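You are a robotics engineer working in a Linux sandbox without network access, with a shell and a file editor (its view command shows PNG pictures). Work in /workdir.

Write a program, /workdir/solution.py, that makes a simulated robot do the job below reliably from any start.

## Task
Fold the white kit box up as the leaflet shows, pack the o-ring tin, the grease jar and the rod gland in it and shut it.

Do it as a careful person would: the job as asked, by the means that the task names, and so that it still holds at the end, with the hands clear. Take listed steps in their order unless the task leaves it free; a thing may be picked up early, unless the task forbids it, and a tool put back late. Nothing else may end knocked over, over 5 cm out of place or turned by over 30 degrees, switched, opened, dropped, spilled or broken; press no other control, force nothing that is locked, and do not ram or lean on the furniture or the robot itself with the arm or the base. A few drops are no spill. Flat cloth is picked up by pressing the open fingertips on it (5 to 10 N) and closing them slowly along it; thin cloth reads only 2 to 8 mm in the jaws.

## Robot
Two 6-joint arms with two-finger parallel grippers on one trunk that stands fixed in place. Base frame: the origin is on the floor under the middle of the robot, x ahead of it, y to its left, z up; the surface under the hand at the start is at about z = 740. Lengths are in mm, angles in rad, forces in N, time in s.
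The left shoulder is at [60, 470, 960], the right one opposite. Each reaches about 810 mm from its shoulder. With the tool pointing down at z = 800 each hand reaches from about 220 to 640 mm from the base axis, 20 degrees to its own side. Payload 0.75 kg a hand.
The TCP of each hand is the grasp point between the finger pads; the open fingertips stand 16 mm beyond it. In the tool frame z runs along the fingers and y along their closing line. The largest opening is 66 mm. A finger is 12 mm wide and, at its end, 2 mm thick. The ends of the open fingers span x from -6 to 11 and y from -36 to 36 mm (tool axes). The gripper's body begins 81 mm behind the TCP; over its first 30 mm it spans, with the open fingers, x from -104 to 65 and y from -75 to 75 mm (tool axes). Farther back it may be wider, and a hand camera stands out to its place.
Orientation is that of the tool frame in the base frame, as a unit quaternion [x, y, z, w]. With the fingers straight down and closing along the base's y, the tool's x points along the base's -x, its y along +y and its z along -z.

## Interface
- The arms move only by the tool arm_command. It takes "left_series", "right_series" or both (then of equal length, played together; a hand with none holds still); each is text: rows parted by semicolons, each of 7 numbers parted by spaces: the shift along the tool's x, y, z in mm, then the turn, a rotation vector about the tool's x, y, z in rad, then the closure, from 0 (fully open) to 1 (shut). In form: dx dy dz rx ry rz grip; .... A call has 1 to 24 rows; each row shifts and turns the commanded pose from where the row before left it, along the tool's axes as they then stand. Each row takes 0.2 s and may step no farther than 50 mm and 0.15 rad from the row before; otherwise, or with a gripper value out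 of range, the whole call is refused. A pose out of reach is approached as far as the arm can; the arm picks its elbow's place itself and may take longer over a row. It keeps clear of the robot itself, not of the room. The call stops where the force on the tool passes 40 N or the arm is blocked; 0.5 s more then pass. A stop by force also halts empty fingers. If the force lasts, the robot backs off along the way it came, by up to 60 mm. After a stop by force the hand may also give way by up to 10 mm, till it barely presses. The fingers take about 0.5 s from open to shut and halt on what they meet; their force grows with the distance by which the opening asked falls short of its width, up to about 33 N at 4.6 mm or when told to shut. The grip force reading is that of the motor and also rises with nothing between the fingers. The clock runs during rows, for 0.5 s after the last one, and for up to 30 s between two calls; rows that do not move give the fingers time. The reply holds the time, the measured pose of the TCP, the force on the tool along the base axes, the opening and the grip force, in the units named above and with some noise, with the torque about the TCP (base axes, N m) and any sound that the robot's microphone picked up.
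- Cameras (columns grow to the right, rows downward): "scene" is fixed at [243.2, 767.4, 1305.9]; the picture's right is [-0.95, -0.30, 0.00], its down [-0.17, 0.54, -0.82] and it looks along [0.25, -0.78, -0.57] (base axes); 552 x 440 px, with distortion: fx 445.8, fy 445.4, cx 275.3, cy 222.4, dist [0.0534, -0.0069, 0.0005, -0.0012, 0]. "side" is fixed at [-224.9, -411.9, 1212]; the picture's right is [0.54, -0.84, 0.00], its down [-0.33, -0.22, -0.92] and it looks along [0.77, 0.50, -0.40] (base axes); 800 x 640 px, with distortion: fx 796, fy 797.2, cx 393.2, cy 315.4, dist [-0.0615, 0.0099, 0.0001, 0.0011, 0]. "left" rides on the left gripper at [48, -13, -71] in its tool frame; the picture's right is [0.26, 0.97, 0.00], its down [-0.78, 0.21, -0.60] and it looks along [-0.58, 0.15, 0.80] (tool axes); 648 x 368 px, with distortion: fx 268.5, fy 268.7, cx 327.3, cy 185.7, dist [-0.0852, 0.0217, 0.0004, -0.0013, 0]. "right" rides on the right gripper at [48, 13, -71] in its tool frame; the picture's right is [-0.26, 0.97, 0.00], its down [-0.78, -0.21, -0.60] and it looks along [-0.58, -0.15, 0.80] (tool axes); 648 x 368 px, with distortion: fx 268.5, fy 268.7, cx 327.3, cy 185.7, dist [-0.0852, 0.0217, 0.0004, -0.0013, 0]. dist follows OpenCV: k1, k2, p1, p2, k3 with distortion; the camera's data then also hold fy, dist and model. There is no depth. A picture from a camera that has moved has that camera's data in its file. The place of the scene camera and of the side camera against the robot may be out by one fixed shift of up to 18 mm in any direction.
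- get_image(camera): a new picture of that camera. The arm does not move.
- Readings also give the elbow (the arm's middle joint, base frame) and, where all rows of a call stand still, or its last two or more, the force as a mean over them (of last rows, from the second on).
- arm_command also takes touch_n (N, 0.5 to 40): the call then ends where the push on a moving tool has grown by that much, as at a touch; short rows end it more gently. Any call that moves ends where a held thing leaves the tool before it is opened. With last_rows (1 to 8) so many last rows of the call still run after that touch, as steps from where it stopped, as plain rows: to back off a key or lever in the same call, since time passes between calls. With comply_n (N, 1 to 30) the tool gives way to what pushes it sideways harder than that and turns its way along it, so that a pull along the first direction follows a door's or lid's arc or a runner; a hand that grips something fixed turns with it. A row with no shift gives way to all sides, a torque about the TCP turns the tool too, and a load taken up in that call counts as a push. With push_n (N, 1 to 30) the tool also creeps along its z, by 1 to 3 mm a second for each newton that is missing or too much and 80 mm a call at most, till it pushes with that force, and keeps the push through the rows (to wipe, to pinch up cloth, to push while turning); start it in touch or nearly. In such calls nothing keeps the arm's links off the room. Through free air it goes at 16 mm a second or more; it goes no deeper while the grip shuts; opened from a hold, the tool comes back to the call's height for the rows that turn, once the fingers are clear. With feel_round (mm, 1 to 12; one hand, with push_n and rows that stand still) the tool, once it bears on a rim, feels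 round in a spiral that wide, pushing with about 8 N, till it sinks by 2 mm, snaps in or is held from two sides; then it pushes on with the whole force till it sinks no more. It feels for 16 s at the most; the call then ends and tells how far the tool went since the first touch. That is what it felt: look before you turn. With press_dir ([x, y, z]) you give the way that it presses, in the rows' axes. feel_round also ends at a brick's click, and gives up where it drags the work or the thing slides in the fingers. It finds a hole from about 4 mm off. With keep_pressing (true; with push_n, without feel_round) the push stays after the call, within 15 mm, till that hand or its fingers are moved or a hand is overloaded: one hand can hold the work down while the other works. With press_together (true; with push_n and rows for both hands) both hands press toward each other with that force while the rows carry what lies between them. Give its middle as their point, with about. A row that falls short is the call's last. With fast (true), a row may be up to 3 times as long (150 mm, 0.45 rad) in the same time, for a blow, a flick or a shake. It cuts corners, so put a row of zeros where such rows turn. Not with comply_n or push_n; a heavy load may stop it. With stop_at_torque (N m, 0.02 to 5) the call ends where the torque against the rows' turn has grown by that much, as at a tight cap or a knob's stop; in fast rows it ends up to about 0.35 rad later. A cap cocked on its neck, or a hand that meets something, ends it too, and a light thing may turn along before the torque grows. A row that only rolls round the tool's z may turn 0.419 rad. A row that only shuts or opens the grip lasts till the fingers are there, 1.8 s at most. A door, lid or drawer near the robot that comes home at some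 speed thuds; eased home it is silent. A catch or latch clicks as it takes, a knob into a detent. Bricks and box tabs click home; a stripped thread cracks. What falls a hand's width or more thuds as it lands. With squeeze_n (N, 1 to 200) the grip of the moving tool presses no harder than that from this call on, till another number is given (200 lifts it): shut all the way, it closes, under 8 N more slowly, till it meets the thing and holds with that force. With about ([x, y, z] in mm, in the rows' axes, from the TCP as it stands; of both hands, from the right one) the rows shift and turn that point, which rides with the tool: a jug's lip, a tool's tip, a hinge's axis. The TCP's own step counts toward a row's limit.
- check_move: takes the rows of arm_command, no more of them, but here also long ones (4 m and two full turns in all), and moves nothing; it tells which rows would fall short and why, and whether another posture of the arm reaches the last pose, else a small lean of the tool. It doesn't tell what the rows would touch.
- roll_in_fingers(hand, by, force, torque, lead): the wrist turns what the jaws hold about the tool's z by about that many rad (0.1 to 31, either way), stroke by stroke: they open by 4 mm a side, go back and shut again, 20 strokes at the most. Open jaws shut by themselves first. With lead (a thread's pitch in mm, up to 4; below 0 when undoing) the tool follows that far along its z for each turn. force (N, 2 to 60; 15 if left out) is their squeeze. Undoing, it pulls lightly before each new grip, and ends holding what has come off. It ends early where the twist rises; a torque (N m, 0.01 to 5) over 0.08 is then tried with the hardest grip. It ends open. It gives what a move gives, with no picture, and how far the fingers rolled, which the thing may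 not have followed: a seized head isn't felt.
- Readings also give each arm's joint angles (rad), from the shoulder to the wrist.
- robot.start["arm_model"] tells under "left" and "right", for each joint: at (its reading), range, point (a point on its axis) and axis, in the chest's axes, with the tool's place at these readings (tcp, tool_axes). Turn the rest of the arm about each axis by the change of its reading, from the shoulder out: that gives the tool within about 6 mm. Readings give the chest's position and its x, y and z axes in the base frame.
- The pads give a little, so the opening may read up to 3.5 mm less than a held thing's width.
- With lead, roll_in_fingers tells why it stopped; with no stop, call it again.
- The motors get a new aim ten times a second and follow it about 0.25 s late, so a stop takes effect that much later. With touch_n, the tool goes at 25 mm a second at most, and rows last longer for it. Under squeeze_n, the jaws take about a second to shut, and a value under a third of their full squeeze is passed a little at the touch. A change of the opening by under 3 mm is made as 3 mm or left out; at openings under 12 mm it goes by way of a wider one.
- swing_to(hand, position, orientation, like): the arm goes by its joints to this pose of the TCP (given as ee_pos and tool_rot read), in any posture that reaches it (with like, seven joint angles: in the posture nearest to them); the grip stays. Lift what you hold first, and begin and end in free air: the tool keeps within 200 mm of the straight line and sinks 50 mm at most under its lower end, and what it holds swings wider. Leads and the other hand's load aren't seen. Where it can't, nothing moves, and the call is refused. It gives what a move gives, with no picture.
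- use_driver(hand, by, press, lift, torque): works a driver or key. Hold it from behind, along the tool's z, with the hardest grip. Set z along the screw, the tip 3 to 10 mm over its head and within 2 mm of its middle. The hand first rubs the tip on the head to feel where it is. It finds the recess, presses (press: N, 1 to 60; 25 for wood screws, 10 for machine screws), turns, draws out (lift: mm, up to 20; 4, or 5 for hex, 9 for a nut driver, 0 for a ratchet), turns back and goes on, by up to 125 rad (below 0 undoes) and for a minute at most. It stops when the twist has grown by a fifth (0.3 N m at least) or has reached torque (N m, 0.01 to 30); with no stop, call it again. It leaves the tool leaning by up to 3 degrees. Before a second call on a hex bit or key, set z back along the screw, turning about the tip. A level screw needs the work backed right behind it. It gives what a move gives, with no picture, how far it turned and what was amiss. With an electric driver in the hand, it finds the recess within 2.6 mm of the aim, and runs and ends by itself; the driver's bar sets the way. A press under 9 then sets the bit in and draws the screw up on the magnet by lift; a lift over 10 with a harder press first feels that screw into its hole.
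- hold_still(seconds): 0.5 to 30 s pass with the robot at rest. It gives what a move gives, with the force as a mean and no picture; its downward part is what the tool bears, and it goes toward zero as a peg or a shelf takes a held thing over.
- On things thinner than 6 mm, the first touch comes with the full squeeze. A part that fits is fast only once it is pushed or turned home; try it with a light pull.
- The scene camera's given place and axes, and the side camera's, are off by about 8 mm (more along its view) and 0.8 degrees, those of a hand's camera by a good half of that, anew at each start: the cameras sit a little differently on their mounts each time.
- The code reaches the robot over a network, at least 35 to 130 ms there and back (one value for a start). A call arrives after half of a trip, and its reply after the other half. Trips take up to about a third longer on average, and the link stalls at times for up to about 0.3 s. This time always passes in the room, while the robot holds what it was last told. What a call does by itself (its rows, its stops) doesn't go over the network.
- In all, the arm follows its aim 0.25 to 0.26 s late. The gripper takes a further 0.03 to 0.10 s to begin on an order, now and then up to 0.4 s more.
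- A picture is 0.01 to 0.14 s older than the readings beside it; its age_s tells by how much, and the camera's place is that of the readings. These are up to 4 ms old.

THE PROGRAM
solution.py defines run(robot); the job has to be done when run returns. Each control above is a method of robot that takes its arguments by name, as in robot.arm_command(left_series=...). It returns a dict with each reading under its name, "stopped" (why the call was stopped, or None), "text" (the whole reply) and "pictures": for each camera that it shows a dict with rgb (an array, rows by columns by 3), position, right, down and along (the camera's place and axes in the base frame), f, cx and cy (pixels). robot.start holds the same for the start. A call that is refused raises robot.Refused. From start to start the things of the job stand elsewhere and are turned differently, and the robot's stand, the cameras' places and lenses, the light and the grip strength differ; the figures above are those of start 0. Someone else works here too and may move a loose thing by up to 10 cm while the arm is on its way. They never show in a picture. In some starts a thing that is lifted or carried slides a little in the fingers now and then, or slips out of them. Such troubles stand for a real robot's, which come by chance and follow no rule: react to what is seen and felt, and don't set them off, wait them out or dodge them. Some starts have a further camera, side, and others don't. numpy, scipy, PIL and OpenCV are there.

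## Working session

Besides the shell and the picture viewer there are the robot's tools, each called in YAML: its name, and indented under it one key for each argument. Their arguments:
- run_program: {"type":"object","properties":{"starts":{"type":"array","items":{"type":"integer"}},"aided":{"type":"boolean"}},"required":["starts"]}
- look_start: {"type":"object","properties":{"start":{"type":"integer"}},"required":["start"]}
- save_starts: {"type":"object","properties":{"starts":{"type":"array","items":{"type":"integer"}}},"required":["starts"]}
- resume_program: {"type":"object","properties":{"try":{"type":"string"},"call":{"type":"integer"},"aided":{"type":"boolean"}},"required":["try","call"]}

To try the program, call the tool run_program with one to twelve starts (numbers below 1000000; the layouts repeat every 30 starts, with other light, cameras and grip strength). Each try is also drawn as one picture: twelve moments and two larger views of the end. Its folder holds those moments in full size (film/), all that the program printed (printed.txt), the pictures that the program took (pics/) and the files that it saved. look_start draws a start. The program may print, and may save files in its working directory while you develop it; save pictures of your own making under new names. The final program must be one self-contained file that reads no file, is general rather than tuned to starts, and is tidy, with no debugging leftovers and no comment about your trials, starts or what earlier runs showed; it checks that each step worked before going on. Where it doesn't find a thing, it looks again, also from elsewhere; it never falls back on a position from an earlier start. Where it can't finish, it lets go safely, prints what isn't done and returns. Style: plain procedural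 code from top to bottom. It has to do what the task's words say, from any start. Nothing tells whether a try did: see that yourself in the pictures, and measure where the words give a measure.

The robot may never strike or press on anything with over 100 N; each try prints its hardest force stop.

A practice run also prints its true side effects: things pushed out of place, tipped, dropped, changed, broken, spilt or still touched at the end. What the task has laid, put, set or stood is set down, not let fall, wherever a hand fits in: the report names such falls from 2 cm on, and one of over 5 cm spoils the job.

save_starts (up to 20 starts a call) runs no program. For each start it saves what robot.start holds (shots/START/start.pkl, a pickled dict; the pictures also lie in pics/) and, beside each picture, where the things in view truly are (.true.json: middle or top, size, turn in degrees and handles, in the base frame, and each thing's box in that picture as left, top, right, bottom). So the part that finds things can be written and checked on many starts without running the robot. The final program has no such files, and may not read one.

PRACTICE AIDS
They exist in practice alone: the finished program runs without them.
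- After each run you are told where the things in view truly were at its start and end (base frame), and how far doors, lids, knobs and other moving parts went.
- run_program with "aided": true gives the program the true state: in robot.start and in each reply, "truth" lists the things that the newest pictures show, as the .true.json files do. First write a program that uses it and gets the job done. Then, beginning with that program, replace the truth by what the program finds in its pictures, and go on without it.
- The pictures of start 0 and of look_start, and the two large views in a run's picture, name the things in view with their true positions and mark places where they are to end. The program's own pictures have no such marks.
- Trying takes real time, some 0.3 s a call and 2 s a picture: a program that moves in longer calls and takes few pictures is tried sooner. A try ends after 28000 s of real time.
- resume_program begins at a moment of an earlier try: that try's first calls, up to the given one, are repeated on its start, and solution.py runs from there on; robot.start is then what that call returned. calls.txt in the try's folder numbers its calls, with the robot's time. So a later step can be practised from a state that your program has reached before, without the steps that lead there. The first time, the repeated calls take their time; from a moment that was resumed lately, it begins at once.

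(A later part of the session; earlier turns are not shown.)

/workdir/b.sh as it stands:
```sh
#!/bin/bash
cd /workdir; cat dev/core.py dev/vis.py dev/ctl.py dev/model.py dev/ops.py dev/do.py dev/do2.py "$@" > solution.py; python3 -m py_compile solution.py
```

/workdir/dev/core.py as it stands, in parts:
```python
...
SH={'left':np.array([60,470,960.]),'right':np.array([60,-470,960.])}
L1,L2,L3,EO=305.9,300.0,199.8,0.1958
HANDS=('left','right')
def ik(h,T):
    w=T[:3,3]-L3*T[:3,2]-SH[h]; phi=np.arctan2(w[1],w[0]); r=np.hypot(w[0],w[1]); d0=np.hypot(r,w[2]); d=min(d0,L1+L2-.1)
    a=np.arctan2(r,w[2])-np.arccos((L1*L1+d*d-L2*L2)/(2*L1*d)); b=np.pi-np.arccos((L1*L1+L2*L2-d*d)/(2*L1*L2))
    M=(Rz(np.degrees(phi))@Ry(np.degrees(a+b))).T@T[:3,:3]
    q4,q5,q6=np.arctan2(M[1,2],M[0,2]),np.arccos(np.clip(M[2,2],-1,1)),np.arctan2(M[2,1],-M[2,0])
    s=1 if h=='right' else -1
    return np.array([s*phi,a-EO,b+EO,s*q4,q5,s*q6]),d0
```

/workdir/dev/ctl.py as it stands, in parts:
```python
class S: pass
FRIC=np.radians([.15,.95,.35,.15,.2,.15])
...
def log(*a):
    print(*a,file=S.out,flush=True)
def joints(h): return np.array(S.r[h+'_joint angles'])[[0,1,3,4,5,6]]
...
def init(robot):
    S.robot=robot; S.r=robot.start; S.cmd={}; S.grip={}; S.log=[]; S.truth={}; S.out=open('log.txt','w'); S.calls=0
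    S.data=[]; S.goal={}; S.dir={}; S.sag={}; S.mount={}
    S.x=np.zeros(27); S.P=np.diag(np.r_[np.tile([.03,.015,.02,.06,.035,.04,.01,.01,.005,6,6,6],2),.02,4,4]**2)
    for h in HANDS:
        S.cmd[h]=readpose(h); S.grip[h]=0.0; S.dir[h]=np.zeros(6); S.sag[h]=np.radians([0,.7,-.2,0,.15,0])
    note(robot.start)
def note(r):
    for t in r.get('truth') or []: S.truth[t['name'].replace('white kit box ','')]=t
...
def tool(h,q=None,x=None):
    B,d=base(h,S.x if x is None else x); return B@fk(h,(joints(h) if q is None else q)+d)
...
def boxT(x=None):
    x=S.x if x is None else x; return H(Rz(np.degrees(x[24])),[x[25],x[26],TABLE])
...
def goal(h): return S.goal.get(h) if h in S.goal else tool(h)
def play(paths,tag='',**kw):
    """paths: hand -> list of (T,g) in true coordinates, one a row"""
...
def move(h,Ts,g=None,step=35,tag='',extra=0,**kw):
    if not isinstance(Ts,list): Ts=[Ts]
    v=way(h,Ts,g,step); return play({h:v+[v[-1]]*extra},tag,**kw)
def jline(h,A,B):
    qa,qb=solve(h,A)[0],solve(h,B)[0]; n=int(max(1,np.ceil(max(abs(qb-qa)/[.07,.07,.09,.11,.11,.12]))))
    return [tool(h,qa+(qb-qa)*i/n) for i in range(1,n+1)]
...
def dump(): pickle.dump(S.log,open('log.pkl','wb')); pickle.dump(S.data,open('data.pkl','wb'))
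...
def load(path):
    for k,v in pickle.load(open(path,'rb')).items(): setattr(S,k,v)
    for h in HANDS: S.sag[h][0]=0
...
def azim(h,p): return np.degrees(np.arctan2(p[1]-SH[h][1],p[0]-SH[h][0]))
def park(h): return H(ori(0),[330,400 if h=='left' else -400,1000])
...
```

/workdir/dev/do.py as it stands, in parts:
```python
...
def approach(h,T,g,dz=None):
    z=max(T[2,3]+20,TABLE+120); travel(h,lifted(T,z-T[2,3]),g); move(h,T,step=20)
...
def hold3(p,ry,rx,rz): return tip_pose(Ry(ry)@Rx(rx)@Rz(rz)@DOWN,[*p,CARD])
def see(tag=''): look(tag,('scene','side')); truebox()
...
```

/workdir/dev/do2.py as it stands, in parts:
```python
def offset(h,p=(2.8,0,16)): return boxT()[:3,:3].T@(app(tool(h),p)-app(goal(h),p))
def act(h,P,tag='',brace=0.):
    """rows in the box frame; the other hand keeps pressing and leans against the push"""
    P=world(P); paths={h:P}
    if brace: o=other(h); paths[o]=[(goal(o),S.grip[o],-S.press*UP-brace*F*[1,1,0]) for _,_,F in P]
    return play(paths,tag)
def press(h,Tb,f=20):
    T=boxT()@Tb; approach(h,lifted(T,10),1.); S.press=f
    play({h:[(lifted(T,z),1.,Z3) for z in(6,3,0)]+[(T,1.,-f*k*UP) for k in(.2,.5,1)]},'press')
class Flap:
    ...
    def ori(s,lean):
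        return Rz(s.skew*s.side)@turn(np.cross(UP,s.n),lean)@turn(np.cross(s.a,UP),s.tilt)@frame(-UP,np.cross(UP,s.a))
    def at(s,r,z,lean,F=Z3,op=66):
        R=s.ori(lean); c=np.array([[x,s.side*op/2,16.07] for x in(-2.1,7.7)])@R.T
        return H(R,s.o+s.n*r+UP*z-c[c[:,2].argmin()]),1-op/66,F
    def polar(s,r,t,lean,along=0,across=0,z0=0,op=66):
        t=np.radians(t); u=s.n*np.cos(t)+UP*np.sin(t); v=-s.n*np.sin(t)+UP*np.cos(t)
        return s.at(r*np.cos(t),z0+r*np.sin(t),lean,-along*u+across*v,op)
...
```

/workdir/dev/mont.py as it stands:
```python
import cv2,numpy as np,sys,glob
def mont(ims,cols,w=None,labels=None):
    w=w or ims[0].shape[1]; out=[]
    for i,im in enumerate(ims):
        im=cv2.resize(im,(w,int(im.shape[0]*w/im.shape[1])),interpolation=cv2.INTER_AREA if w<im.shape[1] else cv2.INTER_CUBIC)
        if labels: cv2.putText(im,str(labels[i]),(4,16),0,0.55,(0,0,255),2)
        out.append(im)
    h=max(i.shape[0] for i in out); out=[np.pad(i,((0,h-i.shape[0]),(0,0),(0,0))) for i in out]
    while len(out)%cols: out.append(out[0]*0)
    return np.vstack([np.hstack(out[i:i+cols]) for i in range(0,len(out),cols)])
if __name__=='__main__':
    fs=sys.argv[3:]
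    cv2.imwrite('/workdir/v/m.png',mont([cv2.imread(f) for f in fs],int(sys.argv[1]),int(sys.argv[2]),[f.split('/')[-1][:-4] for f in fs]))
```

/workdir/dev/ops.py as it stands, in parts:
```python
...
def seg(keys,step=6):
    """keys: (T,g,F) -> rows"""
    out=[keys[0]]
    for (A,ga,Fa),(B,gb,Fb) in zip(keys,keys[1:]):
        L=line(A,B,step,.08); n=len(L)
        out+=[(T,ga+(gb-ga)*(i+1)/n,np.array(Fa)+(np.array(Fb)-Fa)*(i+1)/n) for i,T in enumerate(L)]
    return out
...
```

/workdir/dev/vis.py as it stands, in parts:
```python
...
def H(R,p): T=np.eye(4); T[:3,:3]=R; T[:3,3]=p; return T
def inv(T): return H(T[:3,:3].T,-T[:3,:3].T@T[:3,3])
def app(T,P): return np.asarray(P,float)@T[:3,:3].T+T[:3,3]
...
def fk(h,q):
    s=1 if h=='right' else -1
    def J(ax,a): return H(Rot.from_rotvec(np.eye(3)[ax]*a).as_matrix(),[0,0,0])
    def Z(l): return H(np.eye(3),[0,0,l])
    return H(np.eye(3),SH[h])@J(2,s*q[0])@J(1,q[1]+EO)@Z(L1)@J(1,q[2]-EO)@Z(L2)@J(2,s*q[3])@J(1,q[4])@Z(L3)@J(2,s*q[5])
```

```bash
cd /workdir; cut -c1-250 runs/014_start26/log.txt | head -32; ls runs/014_start26/pics | grep png; python3 dev/mont.py 2 700 $(ls runs/014_start26/pics/*.png | sed -n '4p;5p;6p;8p')
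```

```text
   [] #101 [430.0, 51.0, 741.0] -1.0 0 {'right side': 80.6}
#102  l t=208.0 box [ 29.4  21.4 117.9] err [-2.4 -0.1 -2.1] dq [ 0.3 -0.1  0.3 -0.7 -0.3  0.8] F [-11.3, 10.4, 3.2] op 0.0 d 470
#103  l t=209.6 box [27.4 19.2 25.3] err [-4.5 -2.3 -1.7] dq [ 0.4  0.1  0.1 -0.2  0.2  0.4] F [-11.6, 8.1, 6.3] op 0.0 d 466
#104 press l t=211.5 box [28.8 17.2 16.3] err [-3.  -4.3 -0.6] dq [ 0.6  0.2 -0.2 -0.1 -0.   0.4] F [10.4, -7.0, 24.3] op 0.0 d 467
#105  r t=214.5 box [-128.5  -18.2  116.6] err [-0.8 -2.1 -3.4] dq [ 0.1  0.1  0.4 -0.3 -0.1  0.1] F [-8.3, -16.5, 3.3] op 66.0 d 499
#106  r t=216.3 box [-127.   -15.6   32.1] err [ 0.8  0.5 -1. ] dq [ 0.   0.3 -0.5 -0.5  0.4  0.2] F [1.4, 4.7, 5.0] op 66.0 d 492
#107 down r t=218.2 box [-127.4  -16.5   21.3] err [ 0.3 -0.4  0.3] dq [ 0.   0.1 -0.3 -0.6  0.6  0.4] F [3.4, 5.4, 18.6] op 66.0 d 492
#108 edge r t=220.2 box [-117.3  -16.6   21.1] err [ 1.4 -0.5  0. ] dq [-0.2  0.2 -0.6 -0.   0.8  0.5] F [-17.8, -14.0, 15.9] op 66.0 d 496
#108 edge l t=220.2 box [29.4 17.4 16.9] err [-2.5 -4.1 -0. ] dq [ 0.6  0.1 -0.1  0.3 -0.3  0.3] F [9.7, -8.2, 25.8] op 0.0 d 467
   edge at -1.2949295447199611 -0.0075017870860847324
#109 pick r t=224.4 box [-130.8  -15.8   35. ] err [ 3.   0.5 -1.2] dq [-0.1  0.5 -0.7 -0.7  0.5  0.4] F [1.7, 5.0, 4.9] op 66.0 d 479
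#109 pick l t=224.4 box [28.7 17.6 16.2] err [-3.1 -3.9 -0.7] dq [ 0.6  0.1  0.2  0.9 -0.4 -0.4] F [8.7, -8.0, 25.2] op 0.0 d 467
   [picked] #111 [430.0, 50.0, 741.0] 0.0 0 {'left side': 1.2, 'right side': 80.6}
   >> ['stopped in row 13 (left hand): the force on the tool passed its limit at 40 N (the readings are from after the stop); the commanded pose is now the measured one']
#112 stopped r t=227.8 box [-121.2  -13.4   34. ] err [-60.3   4.4 -16.3] dq [ 3.   0.2  0.5 15.2  6.4 -7.8] F [4.6, 7.8, 0.9] op 36.4 d 493
#112 stopped l t=227.8 box [31.4 21.1 17.3] err [-0.8 -0.9  0.4] dq [ 0.2 -0.1  0.1 -0.4 -0.2  0.4] F [-2.8, 2.7, 10.5] op 9.4 d 467
#112 fold r t=227.8 box [-121.2  -13.4   34. ] err [0. 0. 0.] dq [ 0. -0.  0.  0. -0. -0.] F [4.6, 7.8, 0.9] op 36.4 d 492
#112 fold l t=227.8 box [31.4 21.1 17.3] err [0. 0. 0.] dq [ 0.  0. -0.  0. -0. -0.] F [-2.8, 2.7, 10.5] op 9.4 d 467
   [held] #115 [437.0, 53.0, 741.0] 0.0 0 {'left side': 1.9, 'right side': 80.3}
#116 leave r t=236.5 box [-101.4  -17.8   92. ] err [-5.2 -0.9 -5.4] dq [ 0.2 -0.   1.2  1.1 -1.  -0.5] F [-1.6, -1.7, -7.8] op 40.3 d 510
#116 leave l t=236.5 box [32.7 21.3 17.6] err [1.3 0.2 0.3] dq [ 0.  -0.1  0.4  1.4 -0.8 -0.9] F [15.4, -13.1, 17.8] op 0.0 d 467
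#117  r t=237.5 box [-99.4 -18.7 114.8] err [-3.1 -1.7 -5.2] dq [ 0.1  0.   1.   0.5 -0.7  0. ] F [-1.6, -1.1, -8.4] op 40.3 d 513
#118  r t=241.2 box [-134.4 -349.1  221. ] err [-4.4  0.9  1. ] dq [-0.2 -1.4  1.2  1.5 -0.9 -0.7] F [12.4, 8.5, 0.6] op 40.3 d 325
#119  l t=243.3 box [ 31.7  22.6 112.3] err [ 0.3  1.5 -7.7] dq [-0.   0.7  0.1 -0.3 -0.5  0.6] F [-1.3, 1.6, -7.9] op 0.0 d 470
#120  l t=248.6 box [-132.6  349.6  220.6] err [-2.6 -0.4  0.6] dq [-0.2 -1.2  0.9  0.6 -0.7 -0. ] F [10.8, -2.7, 1.3] op 0.0 d 295
   [creased] #122 [434.0, 57.0, 742.0] 0.0 0 {'left side': 1.9, 'right side': 80.3}
saved sides at call 122
#123  l t=252.8 box [ 12.6  31.1 115. ] err [-0.2  0.6 -5. ] dq [ 0.1  0.5  0.1 -0.3 -0.3  0.8] F [-12.8, 11.4, 1.6] op 0.0 d 503
#124  l t=254.4 box [11.3 29.4 24.9] err [-1.5 -1.1 -3.6] dq [ 0.2  0.3  0.2  0.3 -0.6 -0. ] F [2.9, -1.4, 4.8] op 0.0 d 495
#125 press l t=256.4 box [11.9 29.9 17.9] err [-0.9 -0.6 -0.7] dq [ 0.1 -0.   0.3  0.3 -0.4 -0.1] F [10.1, -5.6, 29.4] op 0.0 d 495
#126  r t=259.1 box [-170.9 -125.   117.7] err [-3.4 -0.3 -2.3] dq [ 0.2 -0.1  0.7  0.7 -0.6 -0.2] F [-6.7, -13.0, 1.9] op 66.0 d 416
#127  r t=260.1 box [-169.2 -123.4   93.3] err [-1.7  1.4  0.8] dq [ 0.2 -0.3  0.4  0.5 -0.7 -0.1] F [2.2, 4.0, 5.6] op 66.0 d 411
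126_side.png
127_scene.png
128_side.png
138_scene.png
139_side.png
142_side.png
143_right.png
150_scene.png
151_side.png
159_side.png
160_right.png
163_side.png
164_right.png
171_scene.png
172_side.png
```

View /workdir/v/m.png

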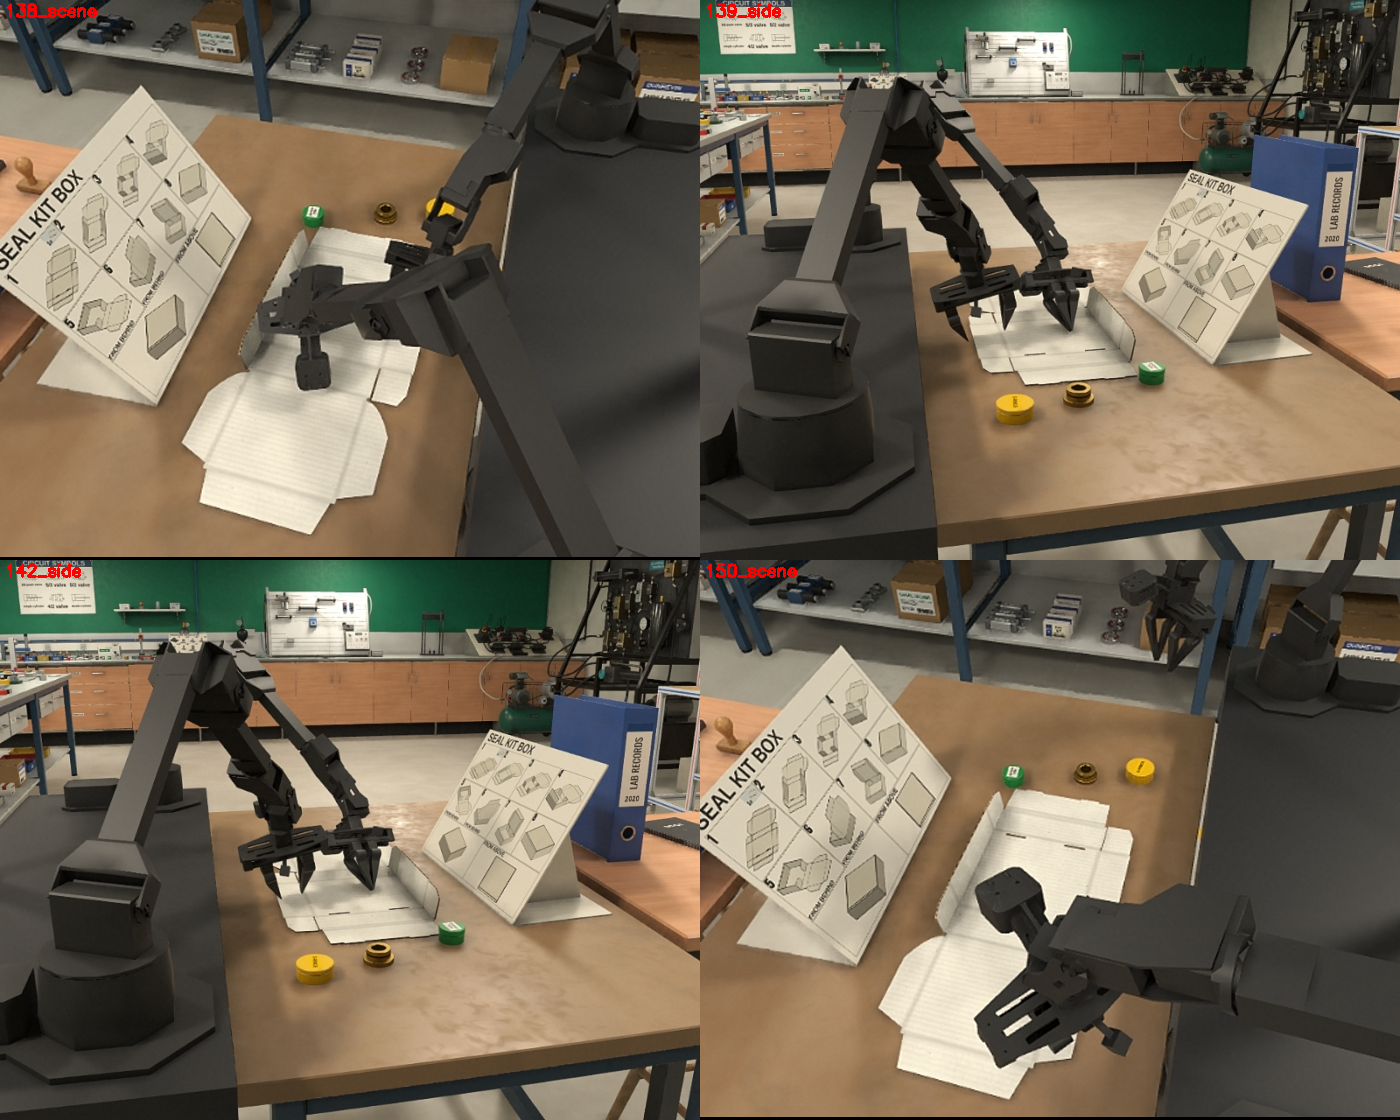

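```bash
cd /workdir; cat > dev/e11.py <<'E'
def trial(h,f,L,push,top,rows):
    w=f.w; move(h,boxT()@f.at(w+9,12,L)[0],0.)
    act(h,[f.at(w+9,z,L) for z in(8,4,1,0)]+[f.at(w+9,0,L,-k*UP) for k in(3,6)]+[f.at(w+x,0,L,-6*UP-3*f.n) for x in(7,4,2,0)]+[f.at(w,0,L,-5*UP-k*f.n) for k in(7,10,10)],'edge',.3)
    e=offset(h); w+=e@f.n; z=e[2]
    P=[f.polar(w,0,L,push,k,z) for k in(-3,-1)]+[f.polar(w,t,L,push,2*min(1,t/15),z) for t in np.linspace(0,top,rows+1)[1:]]
    act(h,P,'pick',.3); out=[]; t0=S.r['time_s']
    for dt in(0,0.3,.6,1,2):
        time.sleep(dt); r=S.robot.get_image(camera='side'); note(r); S.calls+=1; S.r=r if 'right_ee_pos' in r else S.r
        p=app(inv(boxT())@tool(h),[7.7,f.side*33,16.07])-f.o
        out.append('%.1fs %.1f (tip %.1f %.1f)'%(r['time_s']-t0,S.truth['left side']['now'],p@f.n,p[2]))
    log('   TRIAL tilt',f.tilt,'skew',f.skew,'lean',L,'push',push,'edge %.1f %.1f'%(e@f.n,z),out)
    act(h,seg([P[-1],f.at(w+14,14,L)],10)[1:]); see()
def run(robot):
    init(robot)
    try:
        load('/workdir/runs/013_start26/sides.pkl'); see(); press('left',hold3((35,10),-10,-36,115))
        approach('right',boxT()@Flap((-96.5,-20),(-1,0),(0,1),20,53).at(62,12,6)[0],0.)
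        for tilt,skew,L,push in[(20,4,6,8),(20,-4,6,8),(0,0,6,8),(20,4,6,4),(20,0,15,8)]:
            trial('right',Flap((-96.5,-20),(-1,0),(0,1),tilt,53,skew),L,push,13,2)
    finally: dump()
E
./b.sh dev/e11.py
```

```text
(no output)
```

resume_program:
  try: "013_start26"
  call: 99
  aided: true

```text
start 26: the program crashed; ended at 222 s after 11 calls; force stops 0; side effects: kit box is still touched; kit box left side is still touched; picture: runs/015_start26/film.png
truly, at the start (base frame, mm): white kit box middle [388.0, 42.0, 741.0], turned -6.0 degrees; o-ring tin middle [306.0, -241.0, 751.0], turned -98.0 degrees; white kit box inside top [388.0, 44.0, 743.0], turned -6.0 degrees; grease jar middle [536.0, -163.0, 752.0], turned 99.0 degrees; rod gland middle [406.0, -210.0, 751.0], turned -26.0 degrees; white kit box left side middle [265.0, 54.0, 741.0], turned to 0.0 degrees (shut 90.0, open 0.0); white kit box back wall middle [399.0, 155.0, 741.0], turned to -0.0 degrees (shut 90.0, open 0.0); white kit box front wall middle [377.0, -70.0, 741.0], turned to -0.0 degrees (shut 90.0, open 0.0); white kit box left back ear middle [276.0, 166.0, 741.0], turned to 0.0 degrees (shut 90.0, open 0.0); white kit box left front ear middle [255.0, -58.0, 741.0], turned to -0.0 degrees (shut 90.0, open 0.0); white kit box wall top middle [374.0, -100.0, 741.0], turned to -0.0 degrees (shut 90.0, open 0.0); white kit box right side middle [511.0, 30.0, 741.0], turned to 0.0 degrees (shut 90.0, open 0.0); white kit box inner wall middle [371.0, -129.0, 741.0], turned to -0.0 degrees (shut 90.0, open 0.0); white kit box right back ear middle [521.0, 142.0, 741.0], turned to 0.0 degrees (shut 90.0, open 0.0); white kit box right front ear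 middle [499.0, -82.0, 741.0], turned to -0.0 degrees (shut 90.0, open 0.0); white kit box lid middle [410.0, 263.0, 741.0], turned to 0.0 degrees (shut 90.0, open 0.0)
truly, at the end (base frame, mm): white kit box middle [431.0, 50.0, 741.0], turned 0.0 degrees; o-ring tin middle [306.0, -241.0, 751.0], turned -98.0 degrees; white kit box inside top [431.0, 52.0, 743.0], turned 0.0 degrees; grease jar middle [537.0, -163.0, 752.0], turned 98.0 degrees; rod gland middle [406.0, -210.0, 751.0], turned -26.0 degrees; white kit box left side middle [307.0, 51.0, 743.0], turned to 2.4 degrees (shut 90.0, open 0.0); white kit box right side middle [531.0, 50.0, 768.0], turned to 80.6 degrees (shut 90.0, open 0.0); white kit box left front ear middle [307.0, -61.0, 743.0], turned to 0.0 degrees (shut 90.0, open 0.0); white kit box back wall middle [431.0, 164.0, 741.0], turned to 0.1 degrees (shut 90.0, open 0.0); white kit box right back ear middle [532.0, 162.0, 768.0], turned to -0.5 degrees (shut 90.0, open 0.0); white kit box left back ear middle [308.0, 164.0, 743.0], turned to 0.1 degrees (shut 90.0, open 0.0); white kit box front wall middle [430.0, -63.0, 742.0], turned to 0.3 degrees (shut 90.0, open 0.0); white kit box right front ear middle [531.0, -63.0, 768.0], turned to -0.5 degrees (shut 90.0, open 0.0); white kit box wall top middle [430.0, -93.0, 742.0], turned to 0.4 degrees (shut 90.0, open 0.0); white kit box inner wall middle [429.0, -122.0, 742.0], turned to -0.1 degrees (shut 90.0, open 0.0); white kit box lid middle [432.0, 272.0, 742.0], turned to -0.1 degrees (shut 90.0, open 0.0)
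truly, parts that move: white kit box left side turns from 90 (shut) to 0 (open) degrees: 0 at the start, 0 to 2.4 on the way, 2.4 at the end; white kit box back wall turns from 90 (shut) to 0 (open) degrees: -0 at the start, -0 to 0.1 on the way, 0.1 at the end; white kit box front wall turns from 90 (shut) to 0 (open) degrees: -0 at the start, -0 to 0.3 on the way, 0.3 at the end; white kit box left back ear turns from 90 (shut) to 0 (open) degrees: 0 at the start, 0 to 0.1 on the way, 0.1 at the end; white kit box left front ear turns from 90 (shut) to 0 (open) degrees: -0 at the start, -0 to -0 on the way, 0 at the end; white kit box wall top turns from 90 (shut) to 0 (open) degrees: -0 at the start, -0 to 0.4 on the way, 0.4 at the end; white kit box right side turns from 90 (shut) to 0 (open) degrees: 0 at the start, 0 to 80.6 on the way, 80.6 at the end; white kit box inner wall turns from 90 (shut) to 0 (open) degrees: -0 at the start, -0.1 to -0 on the way, -0.1 at the end
Traceback (most recent call last):
  File "solution.py", line 429, in run
    trial('right',Flap((-96.5,-20),(-1,0),(0,1),tilt,53,skew),L,push,13,2)
    ~~~~~^^^^^^^^^^^^^^^^^^^^^^^^^^^^^^^^^^^^^^^^^^^^^^^^^^^^^^^^^^^^^^^^^
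  File "solution.py", line 420, in trial
    out.append('%.1fs %.1f (tip %.1f %.1f)'%(r['time_s']-t0,S.truth['left side']['now'],p@f.n,p[2]))
                                             ~^^^^^^^^^^
KeyError: 'time_s'
```

```bash
cd /workdir; grep -E 'TRIAL|\[\]|>>|pick r' runs/015_start26/log.txt | sed 's/ dq \[[^]]*\]//' | cut -c1-260
```

```text
   [] #101 [430.0, 51.0, 741.0] -1.0 0 {'right side': 80.6}
#109 pick r t=221.9 box [-116.7  -17.    22.9] err [-1.  -0.9 -9.5] F [-12.2, -2.7, -9.5] op 66.0 d 497
```

```bash
cd /workdir; cat dev/fr.py | head -30; cat > dev/fr2.py <<'E'
import glob
for f in('core','vis','ctl'): exec(open(f'dev/{f}.py').read())
d=pickle.load(open('runs/014_start26/data.pkl','rb'))
print(len(d),d[0].keys())
for h in HANDS:
  prev=None; rows=[]
  for r in d:
    if not r['last'] or r['stopped']: prev=None; continue
    q=np.array(r[h+'_joint angles'])[[0,1,3,4,5,6]]; qc,dd=ik(h,r['cmd'][h]); T=fk(h,q)
    if prev is not None and abs(q-prev).max()>.01 and T[2,3]>765:
        w=T[:3,3]-L3*T[:3,2]-SH[h]
        rows.append([np.hypot(*w[:2]),np.hypot(*(T[:3,3]-SH[h])[:2]),T[2,3],*np.degrees(q-prev),*np.degrees(q-qc)])
    prev=q
  rows=np.array(rows)
  for j in(1,2):
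    for s in(1,-1):
        m=rows[:,3+j]*s>1; R=rows[m]; R=R[np.argsort(R[:,0])]
        print(h,'joint',j+1,'dir',s,' '.join('%d:%.2f'%(a[0],a[9+j]) for a in R))
E
python3 dev/fr2.py
```

```text
from kin import *
np.set_printoptions(precision=2)
for run,s in(('004_start11',11),('005_start0',0),('005_start12',12),('005_start26',26)):
    L=pickle.load(open(f'runs/{run}/log.pkl','rb'))
    for h in('left','right'):
        E=[e for e in L if e['cam']==h]; prev=None; R=[]
        for e in E:
            q=np.array(e['read'][h+'_joint angles'])[[0,1,3,4,5,6]]; qc,d=ik(h,*e['cmd'][h])
            if qc is None or abs(q-qc).max()>.1: break
            g3=np.sin(q[1]+q[2]); g2=1.4*np.sin(q[1]+EO)+g3
            if prev is not None:
                R.append(np.r_[(q-qc)*57.3,(qc-prev)*57.3,g2,g3])
                if s==11 and h=='right': print((q-qc)*57.3,np.round((qc-prev)*57.3),round(g2,2))
            prev=qc
        R=np.array(R); o=[]
        for j in range(6):
            up=R[R[:,6+j]>3,j];dn=R[R[:,6+j]<-3,j]
            o.append('%.2f/%.2f(%.2f)'%(np.median(up),np.median(dn),max(up.std(),dn.std())) if len(up) and len(dn) else '-')
        print(s,h,*o)
91 dict_keys(['stopped', 'time_s', 'left_ee_pos', 'left_tool_rot', 'left_wrist_force', 'left_torque', 'left_opening', 'left_grip_force', 'left_joint angles', 'left_elbow', 'right_ee_pos', 'right_tool_rot', 'right_wrist_force', 'right_torque', 'right_opening', 'right_grip_force', 'right_joint angles', 'right_elbow', "right joints allow a turn about the tool's z of", 'chest position', 'chest axes', 'cmd', 'last'])
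left joint 2 dir 1 416:-0.95 416:-0.97 443:-0.99 444:-1.09 458:-0.85 466:-1.01 466:-1.12 467:-1.07 470:-0.59 495:-0.98 497:-0.97 504:-0.69 508:-0.81 526:-0.31 526:-0.63 550:-0.45
left joint 2 dir -1 212:-0.40 213:-0.28 276:0.64 296:0.39 296:0.56 296:0.60 297:0.69 402:0.95 408:0.87 430:1.26 467:1.40 468:1.55 469:1.46 485:-1.55 485:1.38 486:1.54 498:1.47 500:1.71
left joint 3 dir 1 212:0.60 213:0.62 276:-0.36 296:-0.27 296:-0.31 296:-0.32 297:-0.58 402:-0.34 416:-0.56 430:-0.13 444:-0.44 467:0.35 485:-0.25 495:0.21 500:-0.93 508:-0.22
left joint 3 dir -1 408:0.54 416:0.45 443:0.52 458:0.22 466:0.62 467:0.17 468:0.47 469:0.37 470:-0.03 497:0.74 498:0.60 504:0.54 526:0.30 550:0.09
right joint 2 dir 1 403:-0.93 404:-1.16 460:-0.97 465:-0.60 468:-0.42 469:-0.45 469:-0.23 482:-0.17 482:-0.08 490:-0.41 493:-0.14 496:-0.25 510:-0.88 510:-0.32 511:-0.25 518:-0.26 524:-0.41 547:-0.32
right joint 2 dir -1 253:0.08 256:0.34 276:0.95 312:0.83 315:1.26 316:1.24 316:1.28 468:1.88 471:0.01 482:0.00 501:2.20 501:2.47 504:1.45 504:2.46 509:1.37 515:2.22
right joint 3 dir 1 253:0.81 256:0.74 276:-0.22 312:-0.08 315:-0.73 316:-0.64 316:-0.78 404:0.56 468:-0.58 471:-1.48 482:-1.14 482:-0.74 493:-0.93 495:-1.13 510:-0.48 518:-0.53 520:-0.32
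right joint 3 dir -1 403:1.32 460:1.23 465:0.77 469:0.37 482:0.14 490:0.61 496:-0.87 501:0.01 504:1.30 504:-0.12 509:1.67 510:1.04 511:-0.11 515:0.15 522:0.71 524:0.42 547:0.47
```

```bash
cd /workdir; cat > dev/e12.py <<'E'
def run(robot):
    global FRIC
    init(robot); FRIC=FRIC*0; out=[]
    for h in HANDS: S.sag[h]=np.zeros(6)
    sg={'left':1,'right':-1}
    play({h:[(X,0.) for X in jline(h,goal(h),park(h))] for h in HANDS})
    for (x,y,z,tilt,roll) in[(330,400,1000,0,0),(300,250,900,0,0),(400,300,880,10,60),(400,170,870,0,-60),(480,200,880,20,90),(480,130,880,35,0),(520,180,870,25,-90),(330,130,880,10,100),(450,130,1000,45,0),(380,200,1050,20,0)]:
        Q={h:ik(h,H(ori(azim(h,[x,y*sg[h]]),tilt,roll*sg[h]),[x,y*sg[h],z]))[0] for h in HANDS}
        for s in(1,-1):
            d=np.radians([3,4,4,3,3,3])*s*[1,1,-1,1,1,1]
            play({h:[(X,0.) for X in jline(h,goal(h),fk(h,Q[h]-d))]+[(fk(h,Q[h]-d*k),0.) for k in(1,1,.8,.6,.4,.2,0,0)] for h in HANDS})
            for h in HANDS: out.append((h,Q[h],np.sign(d),joints(h)-Q[h],S.r[h+'_wrist_force'],S.r[h+'_torque']))
    pickle.dump(out,open('fric.pkl','wb'))
E
./b.sh dev/e12.py
```

```text
(no output)
```

run_program:
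  starts: [26,3]

```text
start 26: the program ran to its end; ended at 80 s after 24 calls; force stops 0; side effects: none; picture: runs/016_start26/film.png
truly, at the start (base frame, mm): white kit box middle [388.0, 42.0, 741.0], turned -6.0 degrees; o-ring tin middle [306.0, -241.0, 751.0], turned -98.0 degrees; white kit box inside top [388.0, 44.0, 743.0], turned -6.0 degrees; grease jar middle [536.0, -163.0, 752.0], turned 99.0 degrees; rod gland middle [406.0, -210.0, 751.0], turned -26.0 degrees; white kit box left side middle [265.0, 54.0, 741.0], turned to 0.0 degrees (shut 90.0, open 0.0); white kit box back wall middle [399.0, 155.0, 741.0], turned to -0.0 degrees (shut 90.0, open 0.0); white kit box front wall middle [377.0, -70.0, 741.0], turned to -0.0 degrees (shut 90.0, open 0.0); white kit box left back ear middle [276.0, 166.0, 741.0], turned to 0.0 degrees (shut 90.0, open 0.0); white kit box left front ear middle [255.0, -58.0, 741.0], turned to -0.0 degrees (shut 90.0, open 0.0); white kit box wall top middle [374.0, -100.0, 741.0], turned to -0.0 degrees (shut 90.0, open 0.0); white kit box right side middle [511.0, 30.0, 741.0], turned to 0.0 degrees (shut 90.0, open 0.0); white kit box inner wall middle [371.0, -129.0, 741.0], turned to -0.0 degrees (shut 90.0, open 0.0); white kit box right back ear middle [521.0, 142.0, 741.0], turned to 0.0 degrees (shut 90.0, open 0.0); white kit box right front ear middle [499.0, -82.0, 741.0], turned to -0.0 degrees (shut 90.0, open 0.0); white kit box lid middle [410.0, 263.0, 741.0], turned to 0.0 degrees (shut 90.0, open 0.0)
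truly, at the end (base frame, mm): white kit box middle [388.0, 42.0, 741.0], turned -6.0 degrees; o-ring tin middle [306.0, -241.0, 751.0], turned -98.0 degrees; white kit box inside top [388.0, 44.0, 743.0], turned -6.0 degrees; grease jar middle [536.0, -163.0, 752.0], turned 99.0 degrees; rod gland middle [406.0, -210.0, 751.0], turned -26.0 degrees; white kit box back wall middle [399.0, 155.0, 741.0], turned to -0.0 degrees (shut 90.0, open 0.0); white kit box inner wall middle [371.0, -129.0, 741.0], turned to -0.0 degrees (shut 90.0, open 0.0); white kit box lid middle [410.0, 263.0, 741.0], turned to 0.0 degrees (shut 90.0, open 0.0); white kit box wall top middle [374.0, -100.0, 741.0], turned to -0.0 degrees (shut 90.0, open 0.0); white kit box left back ear middle [276.0, 166.0, 741.0], turned to 0.0 degrees (shut 90.0, open 0.0); white kit box left lid wing middle [298.0, 277.0, 741.0], turned to 0.0 degrees (shut 90.0, open 0.0); white kit box front wall middle [377.0, -70.0, 741.0], turned to -0.0 degrees (shut 90.0, open 0.0); white kit box right back ear middle [521.0, 142.0, 741.0], turned to 0.0 degrees (shut 90.0, open 0.0); white kit box right lid wing middle [522.0, 255.0, 741.0], turned to 0.0 degrees (shut 90.0, open 0.0); white kit box right front ear middle [499.0, -82.0, 741.0], turned to -0.0 degrees (shut 90.0, open 0.0); white kit box lid flap middle [420.0, 366.0, 741.0], turned to 0.0 degrees (shut 90.0, open 0.0)
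truly, parts that move: white kit box left side turns from 90 (shut) to 0 (open) degrees: 0 at the start, 0 to 0 on the way, 0 at the end; white kit box back wall turns from 90 (shut) to 0 (open) degrees: -0 at the start, -0 to -0 on the way, -0 at the end; white kit box front wall turns from 90 (shut) to 0 (open) degrees: -0 at the start, -0 to -0 on the way, -0 at the end; white kit box left back ear turns from 90 (shut) to 0 (open) degrees: 0 at the start, 0 to 0 on the way, 0 at the end; white kit box left front ear turns from 90 (shut) to 0 (open) degrees: -0 at the start, -0 to -0 on the way, -0 at the end; white kit box wall top turns from 90 (shut) to 0 (open) degrees: -0 at the start, -0 to -0 on the way, -0 at the end; white kit box right side turns from 90 (shut) to 0 (open) degrees: 0 at the start, 0 to 0 on the way, 0 at the end; white kit box inner wall turns from 90 (shut) to 0 (open) degrees: -0 at the start, -0 to -0 on the way, -0 at the end

start 3: the program ran to its end; ended at 79 s after 24 calls; force stops 0; side effects: none; picture: runs/016_start3/film.png
truly, at the start (base frame, mm): white kit box middle [405.0, 93.0, 741.0], turned 8.0 degrees; o-ring tin middle [538.0, -180.0, 751.0], turned -177.0 degrees; white kit box inside top [405.0, 94.0, 743.0], turned 8.0 degrees; grease jar middle [359.0, -160.0, 752.0], turned 95.0 degrees; rod gland middle [637.0, -136.0, 751.0], turned 161.0 degrees; white kit box inner wall middle [431.0, -78.0, 741.0], turned to -0.0 degrees (shut 90.0, open 0.0); white kit box left side middle [284.0, 74.0, 741.0], turned to 0.0 degrees (shut 90.0, open 0.0); white kit box wall top middle [426.0, -49.0, 741.0], turned to -0.0 degrees (shut 90.0, open 0.0); white kit box left front ear middle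 [300.0, -37.0, 741.0], turned to -0.0 degrees (shut 90.0, open 0.0); white kit box front wall middle [422.0, -19.0, 741.0], turned to -0.0 degrees (shut 90.0, open 0.0); white kit box left back ear middle [267.0, 186.0, 741.0], turned to 0.0 degrees (shut 90.0, open 0.0); white kit box back wall middle [389.0, 205.0, 741.0], turned to -0.0 degrees (shut 90.0, open 0.0); white kit box right front ear middle [544.0, -1.0, 741.0], turned to -0.0 degrees (shut 90.0, open 0.0); white kit box left lid wing middle [261.0, 298.0, 741.0], turned to 0.0 degrees (shut 90.0, open 0.0); white kit box right side middle [527.0, 111.0, 741.0], turned to 0.0 degrees (shut 90.0, open 0.0); white kit box lid middle [373.0, 311.0, 741.0], turned to 0.0 degrees (shut 90.0, open 0.0)
truly, at the end (base frame, mm): white kit box middle [405.0, 93.0, 741.0], turned 8.0 degrees; o-ring tin middle [538.0, -180.0, 751.0], turned -177.0 degrees; white kit box inside top [405.0, 94.0, 743.0], turned 8.0 degrees; grease jar middle [359.0, -160.0, 752.0], turned 95.0 degrees; rod gland middle [637.0, -136.0, 751.0], turned 161.0 degrees; white kit box back wall middle [389.0, 205.0, 741.0], turned to -0.0 degrees (shut 90.0, open 0.0); white kit box left back ear middle [267.0, 186.0, 741.0], turned to 0.0 degrees (shut 90.0, open 0.0); white kit box lid middle [373.0, 311.0, 741.0], turned to 0.0 degrees (shut 90.0, open 0.0); white kit box inner wall middle [431.0, -78.0, 741.0], turned to -0.0 degrees (shut 90.0, open 0.0); white kit box right back ear middle [510.0, 222.0, 741.0], turned to 0.0 degrees (shut 90.0, open 0.0); white kit box left side middle [284.0, 74.0, 741.0], turned to 0.0 degrees (shut 90.0, open 0.0); white kit box wall top middle [426.0, -49.0, 741.0], turned to -0.0 degrees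 (shut 90.0, open 0.0); white kit box left lid wing middle [261.0, 298.0, 741.0], turned to 0.0 degrees (shut 90.0, open 0.0); white kit box right side middle [527.0, 111.0, 741.0], turned to 0.0 degrees (shut 90.0, open 0.0); white kit box right lid wing middle [484.0, 331.0, 741.0], turned to 0.0 degrees (shut 90.0, open 0.0); white kit box left front ear middle [300.0, -37.0, 741.0], turned to -0.0 degrees (shut 90.0, open 0.0)
truly, parts that move: white kit box inner wall turns from 90 (shut) to 0 (open) degrees: -0 at the start, -0 to -0 on the way, -0 at the end; white kit box left side turns from 90 (shut) to 0 (open) degrees: 0 at the start, 0 to 0 on the way, 0 at the end; white kit box wall top turns from 90 (shut) to 0 (open) degrees: -0 at the start, -0 to -0 on the way, -0 at the end; white kit box left front ear turns from 90 (shut) to 0 (open) degrees: -0 at the start, -0 to -0 on the way, -0 at the end; white kit box front wall turns from 90 (shut) to 0 (open) degrees: -0 at the start, -0 to -0 on the way, -0 at the end; white kit box left back ear turns from 90 (shut) to 0 (open) degrees: 0 at the start, 0 to 0 on the way, 0 at the end; white kit box back wall turns from 90 (shut) to 0 (open) degrees: -0 at the start, -0 to -0 on the way, -0 at the end; white kit box right front ear turns from 90 (shut) to 0 (open) degrees: -0 at the start, -0 to -0 on the way, -0 at the end
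```

```bash
cd /workdir; cat > dev/fr3.py <<'E'
for f in('core','vis','ctl'): exec(open(f'dev/{f}.py').read())
np.set_printoptions(precision=2)
for s in(26,3):
  d=pickle.load(open(f'runs/016_start{s}/fric.pkl','rb'))
  for h in HANDS:
    E=[e for e in d if e[0]==h]; print(s,h)
    for a,b in zip(E[::2],E[1::2]):
        q=a[1]; T=fk(h,q); w=T[:3,3]-L3*T[:3,2]-SH[h]
        print('  r %3d q'%np.hypot(*w[:2]),np.round(np.degrees(q[1:5])),'mid',np.degrees(a[3]+b[3])/2,'half',np.degrees(b[3]-a[3])/2*a[2])
E
python3 dev/fr3.py
```

```text
26 left
  r 278 q [-14. 116.  -0.  77.] mid [-0.75 -0.15  0.42  1.06 -0.21 -1.09] half [ 0.2   0.77  0.4   0.26  0.   -0.11]
  r 325 q [  2. 120.  -0.  58.] mid [ 0.03 -0.21  0.16  0.34 -0.15 -0.23] half [0.14 0.92 0.52 0.17 0.29 0.06]
  r 345 q [  8. 117.   0.  45.] mid [-0.01  0.09 -0.09  0.74  0.25 -0.41] half [0.14 0.95 0.54 0.06 0.2  0.11]
  r 453 q [26. 91. -0. 64.] mid [-0.08  0.43 -0.22  0.29  0.18 -0.36] half [0.14 1.09 0.52 0.11 0.2  0.14]
  r 430 q [22. 97.  0. 41.] mid [-0.11  0.28 -0.03  1.06  0.35 -0.79] half [0.14 1.09 0.4  0.26 0.   0.  ]
  r 425 q [ 24. 100.   0.  21.] mid [-0.06  0.32 -0.08  0.97  0.38 -0.89] half [ 0.14  1.06  0.54  0.4   0.49 -0.09]
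  r 459 q [29. 90.  0. 36.] mid [ 0.    0.27  0.13  0.6   0.13 -0.61] half [0.14 1.12 0.4  0.09 0.11 0.2 ]
  r 399 q [ 16. 104.   0.  49.] mid [-0.09 -0.16  0.31  0.2  -0.04 -0.16] half [0.17 1.12 0.66 0.2  0.34 0.14]
  r 376 q [  7. 104.   0.  24.] mid [-0.09 -0.    0.14  0.63  0.1  -0.46] half [ 0.09  1.    0.43  0.34  0.09 -0.34]
  r 350 q [-2. 96.  0. 65.] mid [-0.28 -0.27  0.28  0.46  0.07 -0.37] half [ 0.    0.86  0.49  0.46  0.2  -0.2 ]
26 right
  r 278 q [-14. 116.   0.  77.] mid [-0.1  -0.18  0.27  0.17 -0.07 -0.11] half [0.06 0.8  0.54 0.   0.26 0.  ]
  r 325 q [  2. 120.   0.  58.] mid [ 0.09  0.08  0.21 -0.4  -0.09  0.26] half [0.09 0.8  0.46 0.11 0.23 0.26]
  r 345 q [  8. 117.   0.  45.] mid [-0.07  0.21  0.   -0.06  0.13 -0.04] half [0.09 0.83 0.4  0.06 0.14 0.14]
  r 453 q [26. 91.  0. 64.] mid [ 0.03  0.66 -0.16 -0.43  0.15  0.36] half [ 0.14  1.03  0.34  0.14 -0.06  0.17]
  r 430 q [22. 97.  0. 41.] mid [ 0.07  0.68 -0.52 -0.    0.53  0.1 ] half [0.2  1.2  0.72 0.11 0.4  0.2 ]
  r 425 q [ 24. 100.   0.  21.] mid [ 0.06  0.52  0.   -1.03  0.24  0.74] half [0.03 1.15 0.46 0.34 0.06 0.17]
  r 459 q [29. 90.  0. 36.] mid [ 0.    0.73 -0.21 -0.23  0.24  0.1 ] half [0.14 1.35 0.8  0.06 0.52 0.11]
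  r 399 q [ 16. 104.   0.  49.] mid [ 0.16  0.44 -0.01 -0.8   0.1   0.61] half [0.2  0.97 0.46 0.   0.2  0.29]
  r 376 q [  7. 104.   0.  24.] mid [-0.03  0.34 -0.   -0.74  0.33  0.29] half [0.14 1.06 0.52 0.06 0.26 0.29]
  r 350 q [-2. 96.  0. 65.] mid [ 0.21  0.16  0.17 -0.46 -0.1   0.26] half [ 0.14  1.    0.6  -0.06  0.43  0.26]
3 left
  r 278 q [-14. 116.  -0.  77.] mid [-0.44  0.1   0.24  0.89 -0.04 -0.57] half [0.   0.8  0.69 0.32 0.4  0.  ]
  r 325 q [  2. 120.  -0.  58.] mid [-0.43 -0.07  0.04  0.69 -0.06 -0.89] half [0.2  0.95 0.52 0.11 0.2  0.2 ]
  r 345 q [  8. 117.   0.  45.] mid [-0.07  0.41 -0.26  1.15  0.27 -0.87] half [0.2  0.86 0.54 0.06 0.29 0.34]
  r 453 q [26. 91. -0. 64.] mid [ 0.03  0.52 -0.36  0.46  0.27 -0.19] half [ 0.14  0.89  0.26 -0.06 -0.06  0.2 ]
  r 430 q [22. 97.  0. 41.] mid [-0.16  0.65 -0.17  1.03  0.04 -0.79] half [ 0.2   1.35  0.95  0.06  0.49 -0.11]
  r 425 q [ 24. 100.   0.  21.] mid [-0.    0.55 -0.26  1.2   0.15 -0.92] half [0.2  1.12 0.6  0.11 0.14 0.  ]
  r 459 q [29. 90.  0. 36.] mid [ 0.03  0.56  0.01  1.06  0.04 -0.76] half [ 0.23  1.    0.52 -0.26  0.32  0.46]
  r 399 q [ 16. 104.   0.  49.] mid [-0.01  0.04  0.17  0.34 -0.13 -0.13] half [ 0.26  0.92  0.4  -0.06  0.14  0.46]
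  r 376 q [  7. 104.   0.  24.] mid [-0.26  0.31  0.26  1.46 -0.1  -1.35] half [ 0.2   0.92  0.54  0.26  0.29 -0.03]
  r 350 q [-2. 96.  0. 65.] mid [-0.11  0.07  0.2   0.37 -0.04 -0.14] half [ 0.17  0.8   0.4   0.2   0.2  -0.03]
3 right
  r 278 q [-14. 116.   0.  77.] mid [-0.18 -0.01  0.19  0.43 -0.04 -0.43] half [0.03 0.92 0.46 0.14 0.11 0.14]
  r 325 q [  2. 120.   0.  58.] mid [ 0.03 -0.1   0.16 -0.14  0.05  0.06] half [0.14 0.92 0.29 0.14 0.2  0.06]
  r 345 q [  8. 117.   0.  45.] mid [-0.09  0.27  0.12  0.49 -0.1  -0.5 ] half [0.06 0.89 0.34 0.32 0.14 0.09]
  r 453 q [26. 91.  0. 64.] mid [ 0.03  0.57 -0.13 -0.14 -0.02  0.07] half [0.14 1.23 0.6  0.14 0.4  0.06]
  r 430 q [22. 97.  0. 41.] mid [ 0.12  0.59 -0.32  0.2   0.44  0.04] half [ 0.14  1.12  0.29  0.32  0.09 -0.14]
  r 425 q [ 24. 100.   0.  21.] mid [ 0.14  0.47 -0.11 -0.26  0.58  0.37] half [ 0.06  1.2   0.34  0.26  0.29 -0.2 ]
  r 459 q [29. 90.  0. 36.] mid [ 0.    0.61 -0.21  0.09  0.44 -0.13] half [0.14 1.17 0.4  0.2  0.32 0.  ]
  r 399 q [ 16. 104.   0.  49.] mid [ 0.11  0.41  0.05 -0.14 -0.04  0.07] half [0.03 0.95 0.29 0.14 0.23 0.14]
  r 376 q [  7. 104.   0.  24.] mid [-0.03  0.52 -0.03  0.17  0.1  -0.09] half [0.14 1.12 0.6  0.   0.32 0.2 ]
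  r 350 q [-2. 96.  0. 65.] mid [ 0.09  0.05  0.17 -0.06  0.1   0.2 ] half [0.14 1.   0.6  0.06 0.34 0.2 ]
```

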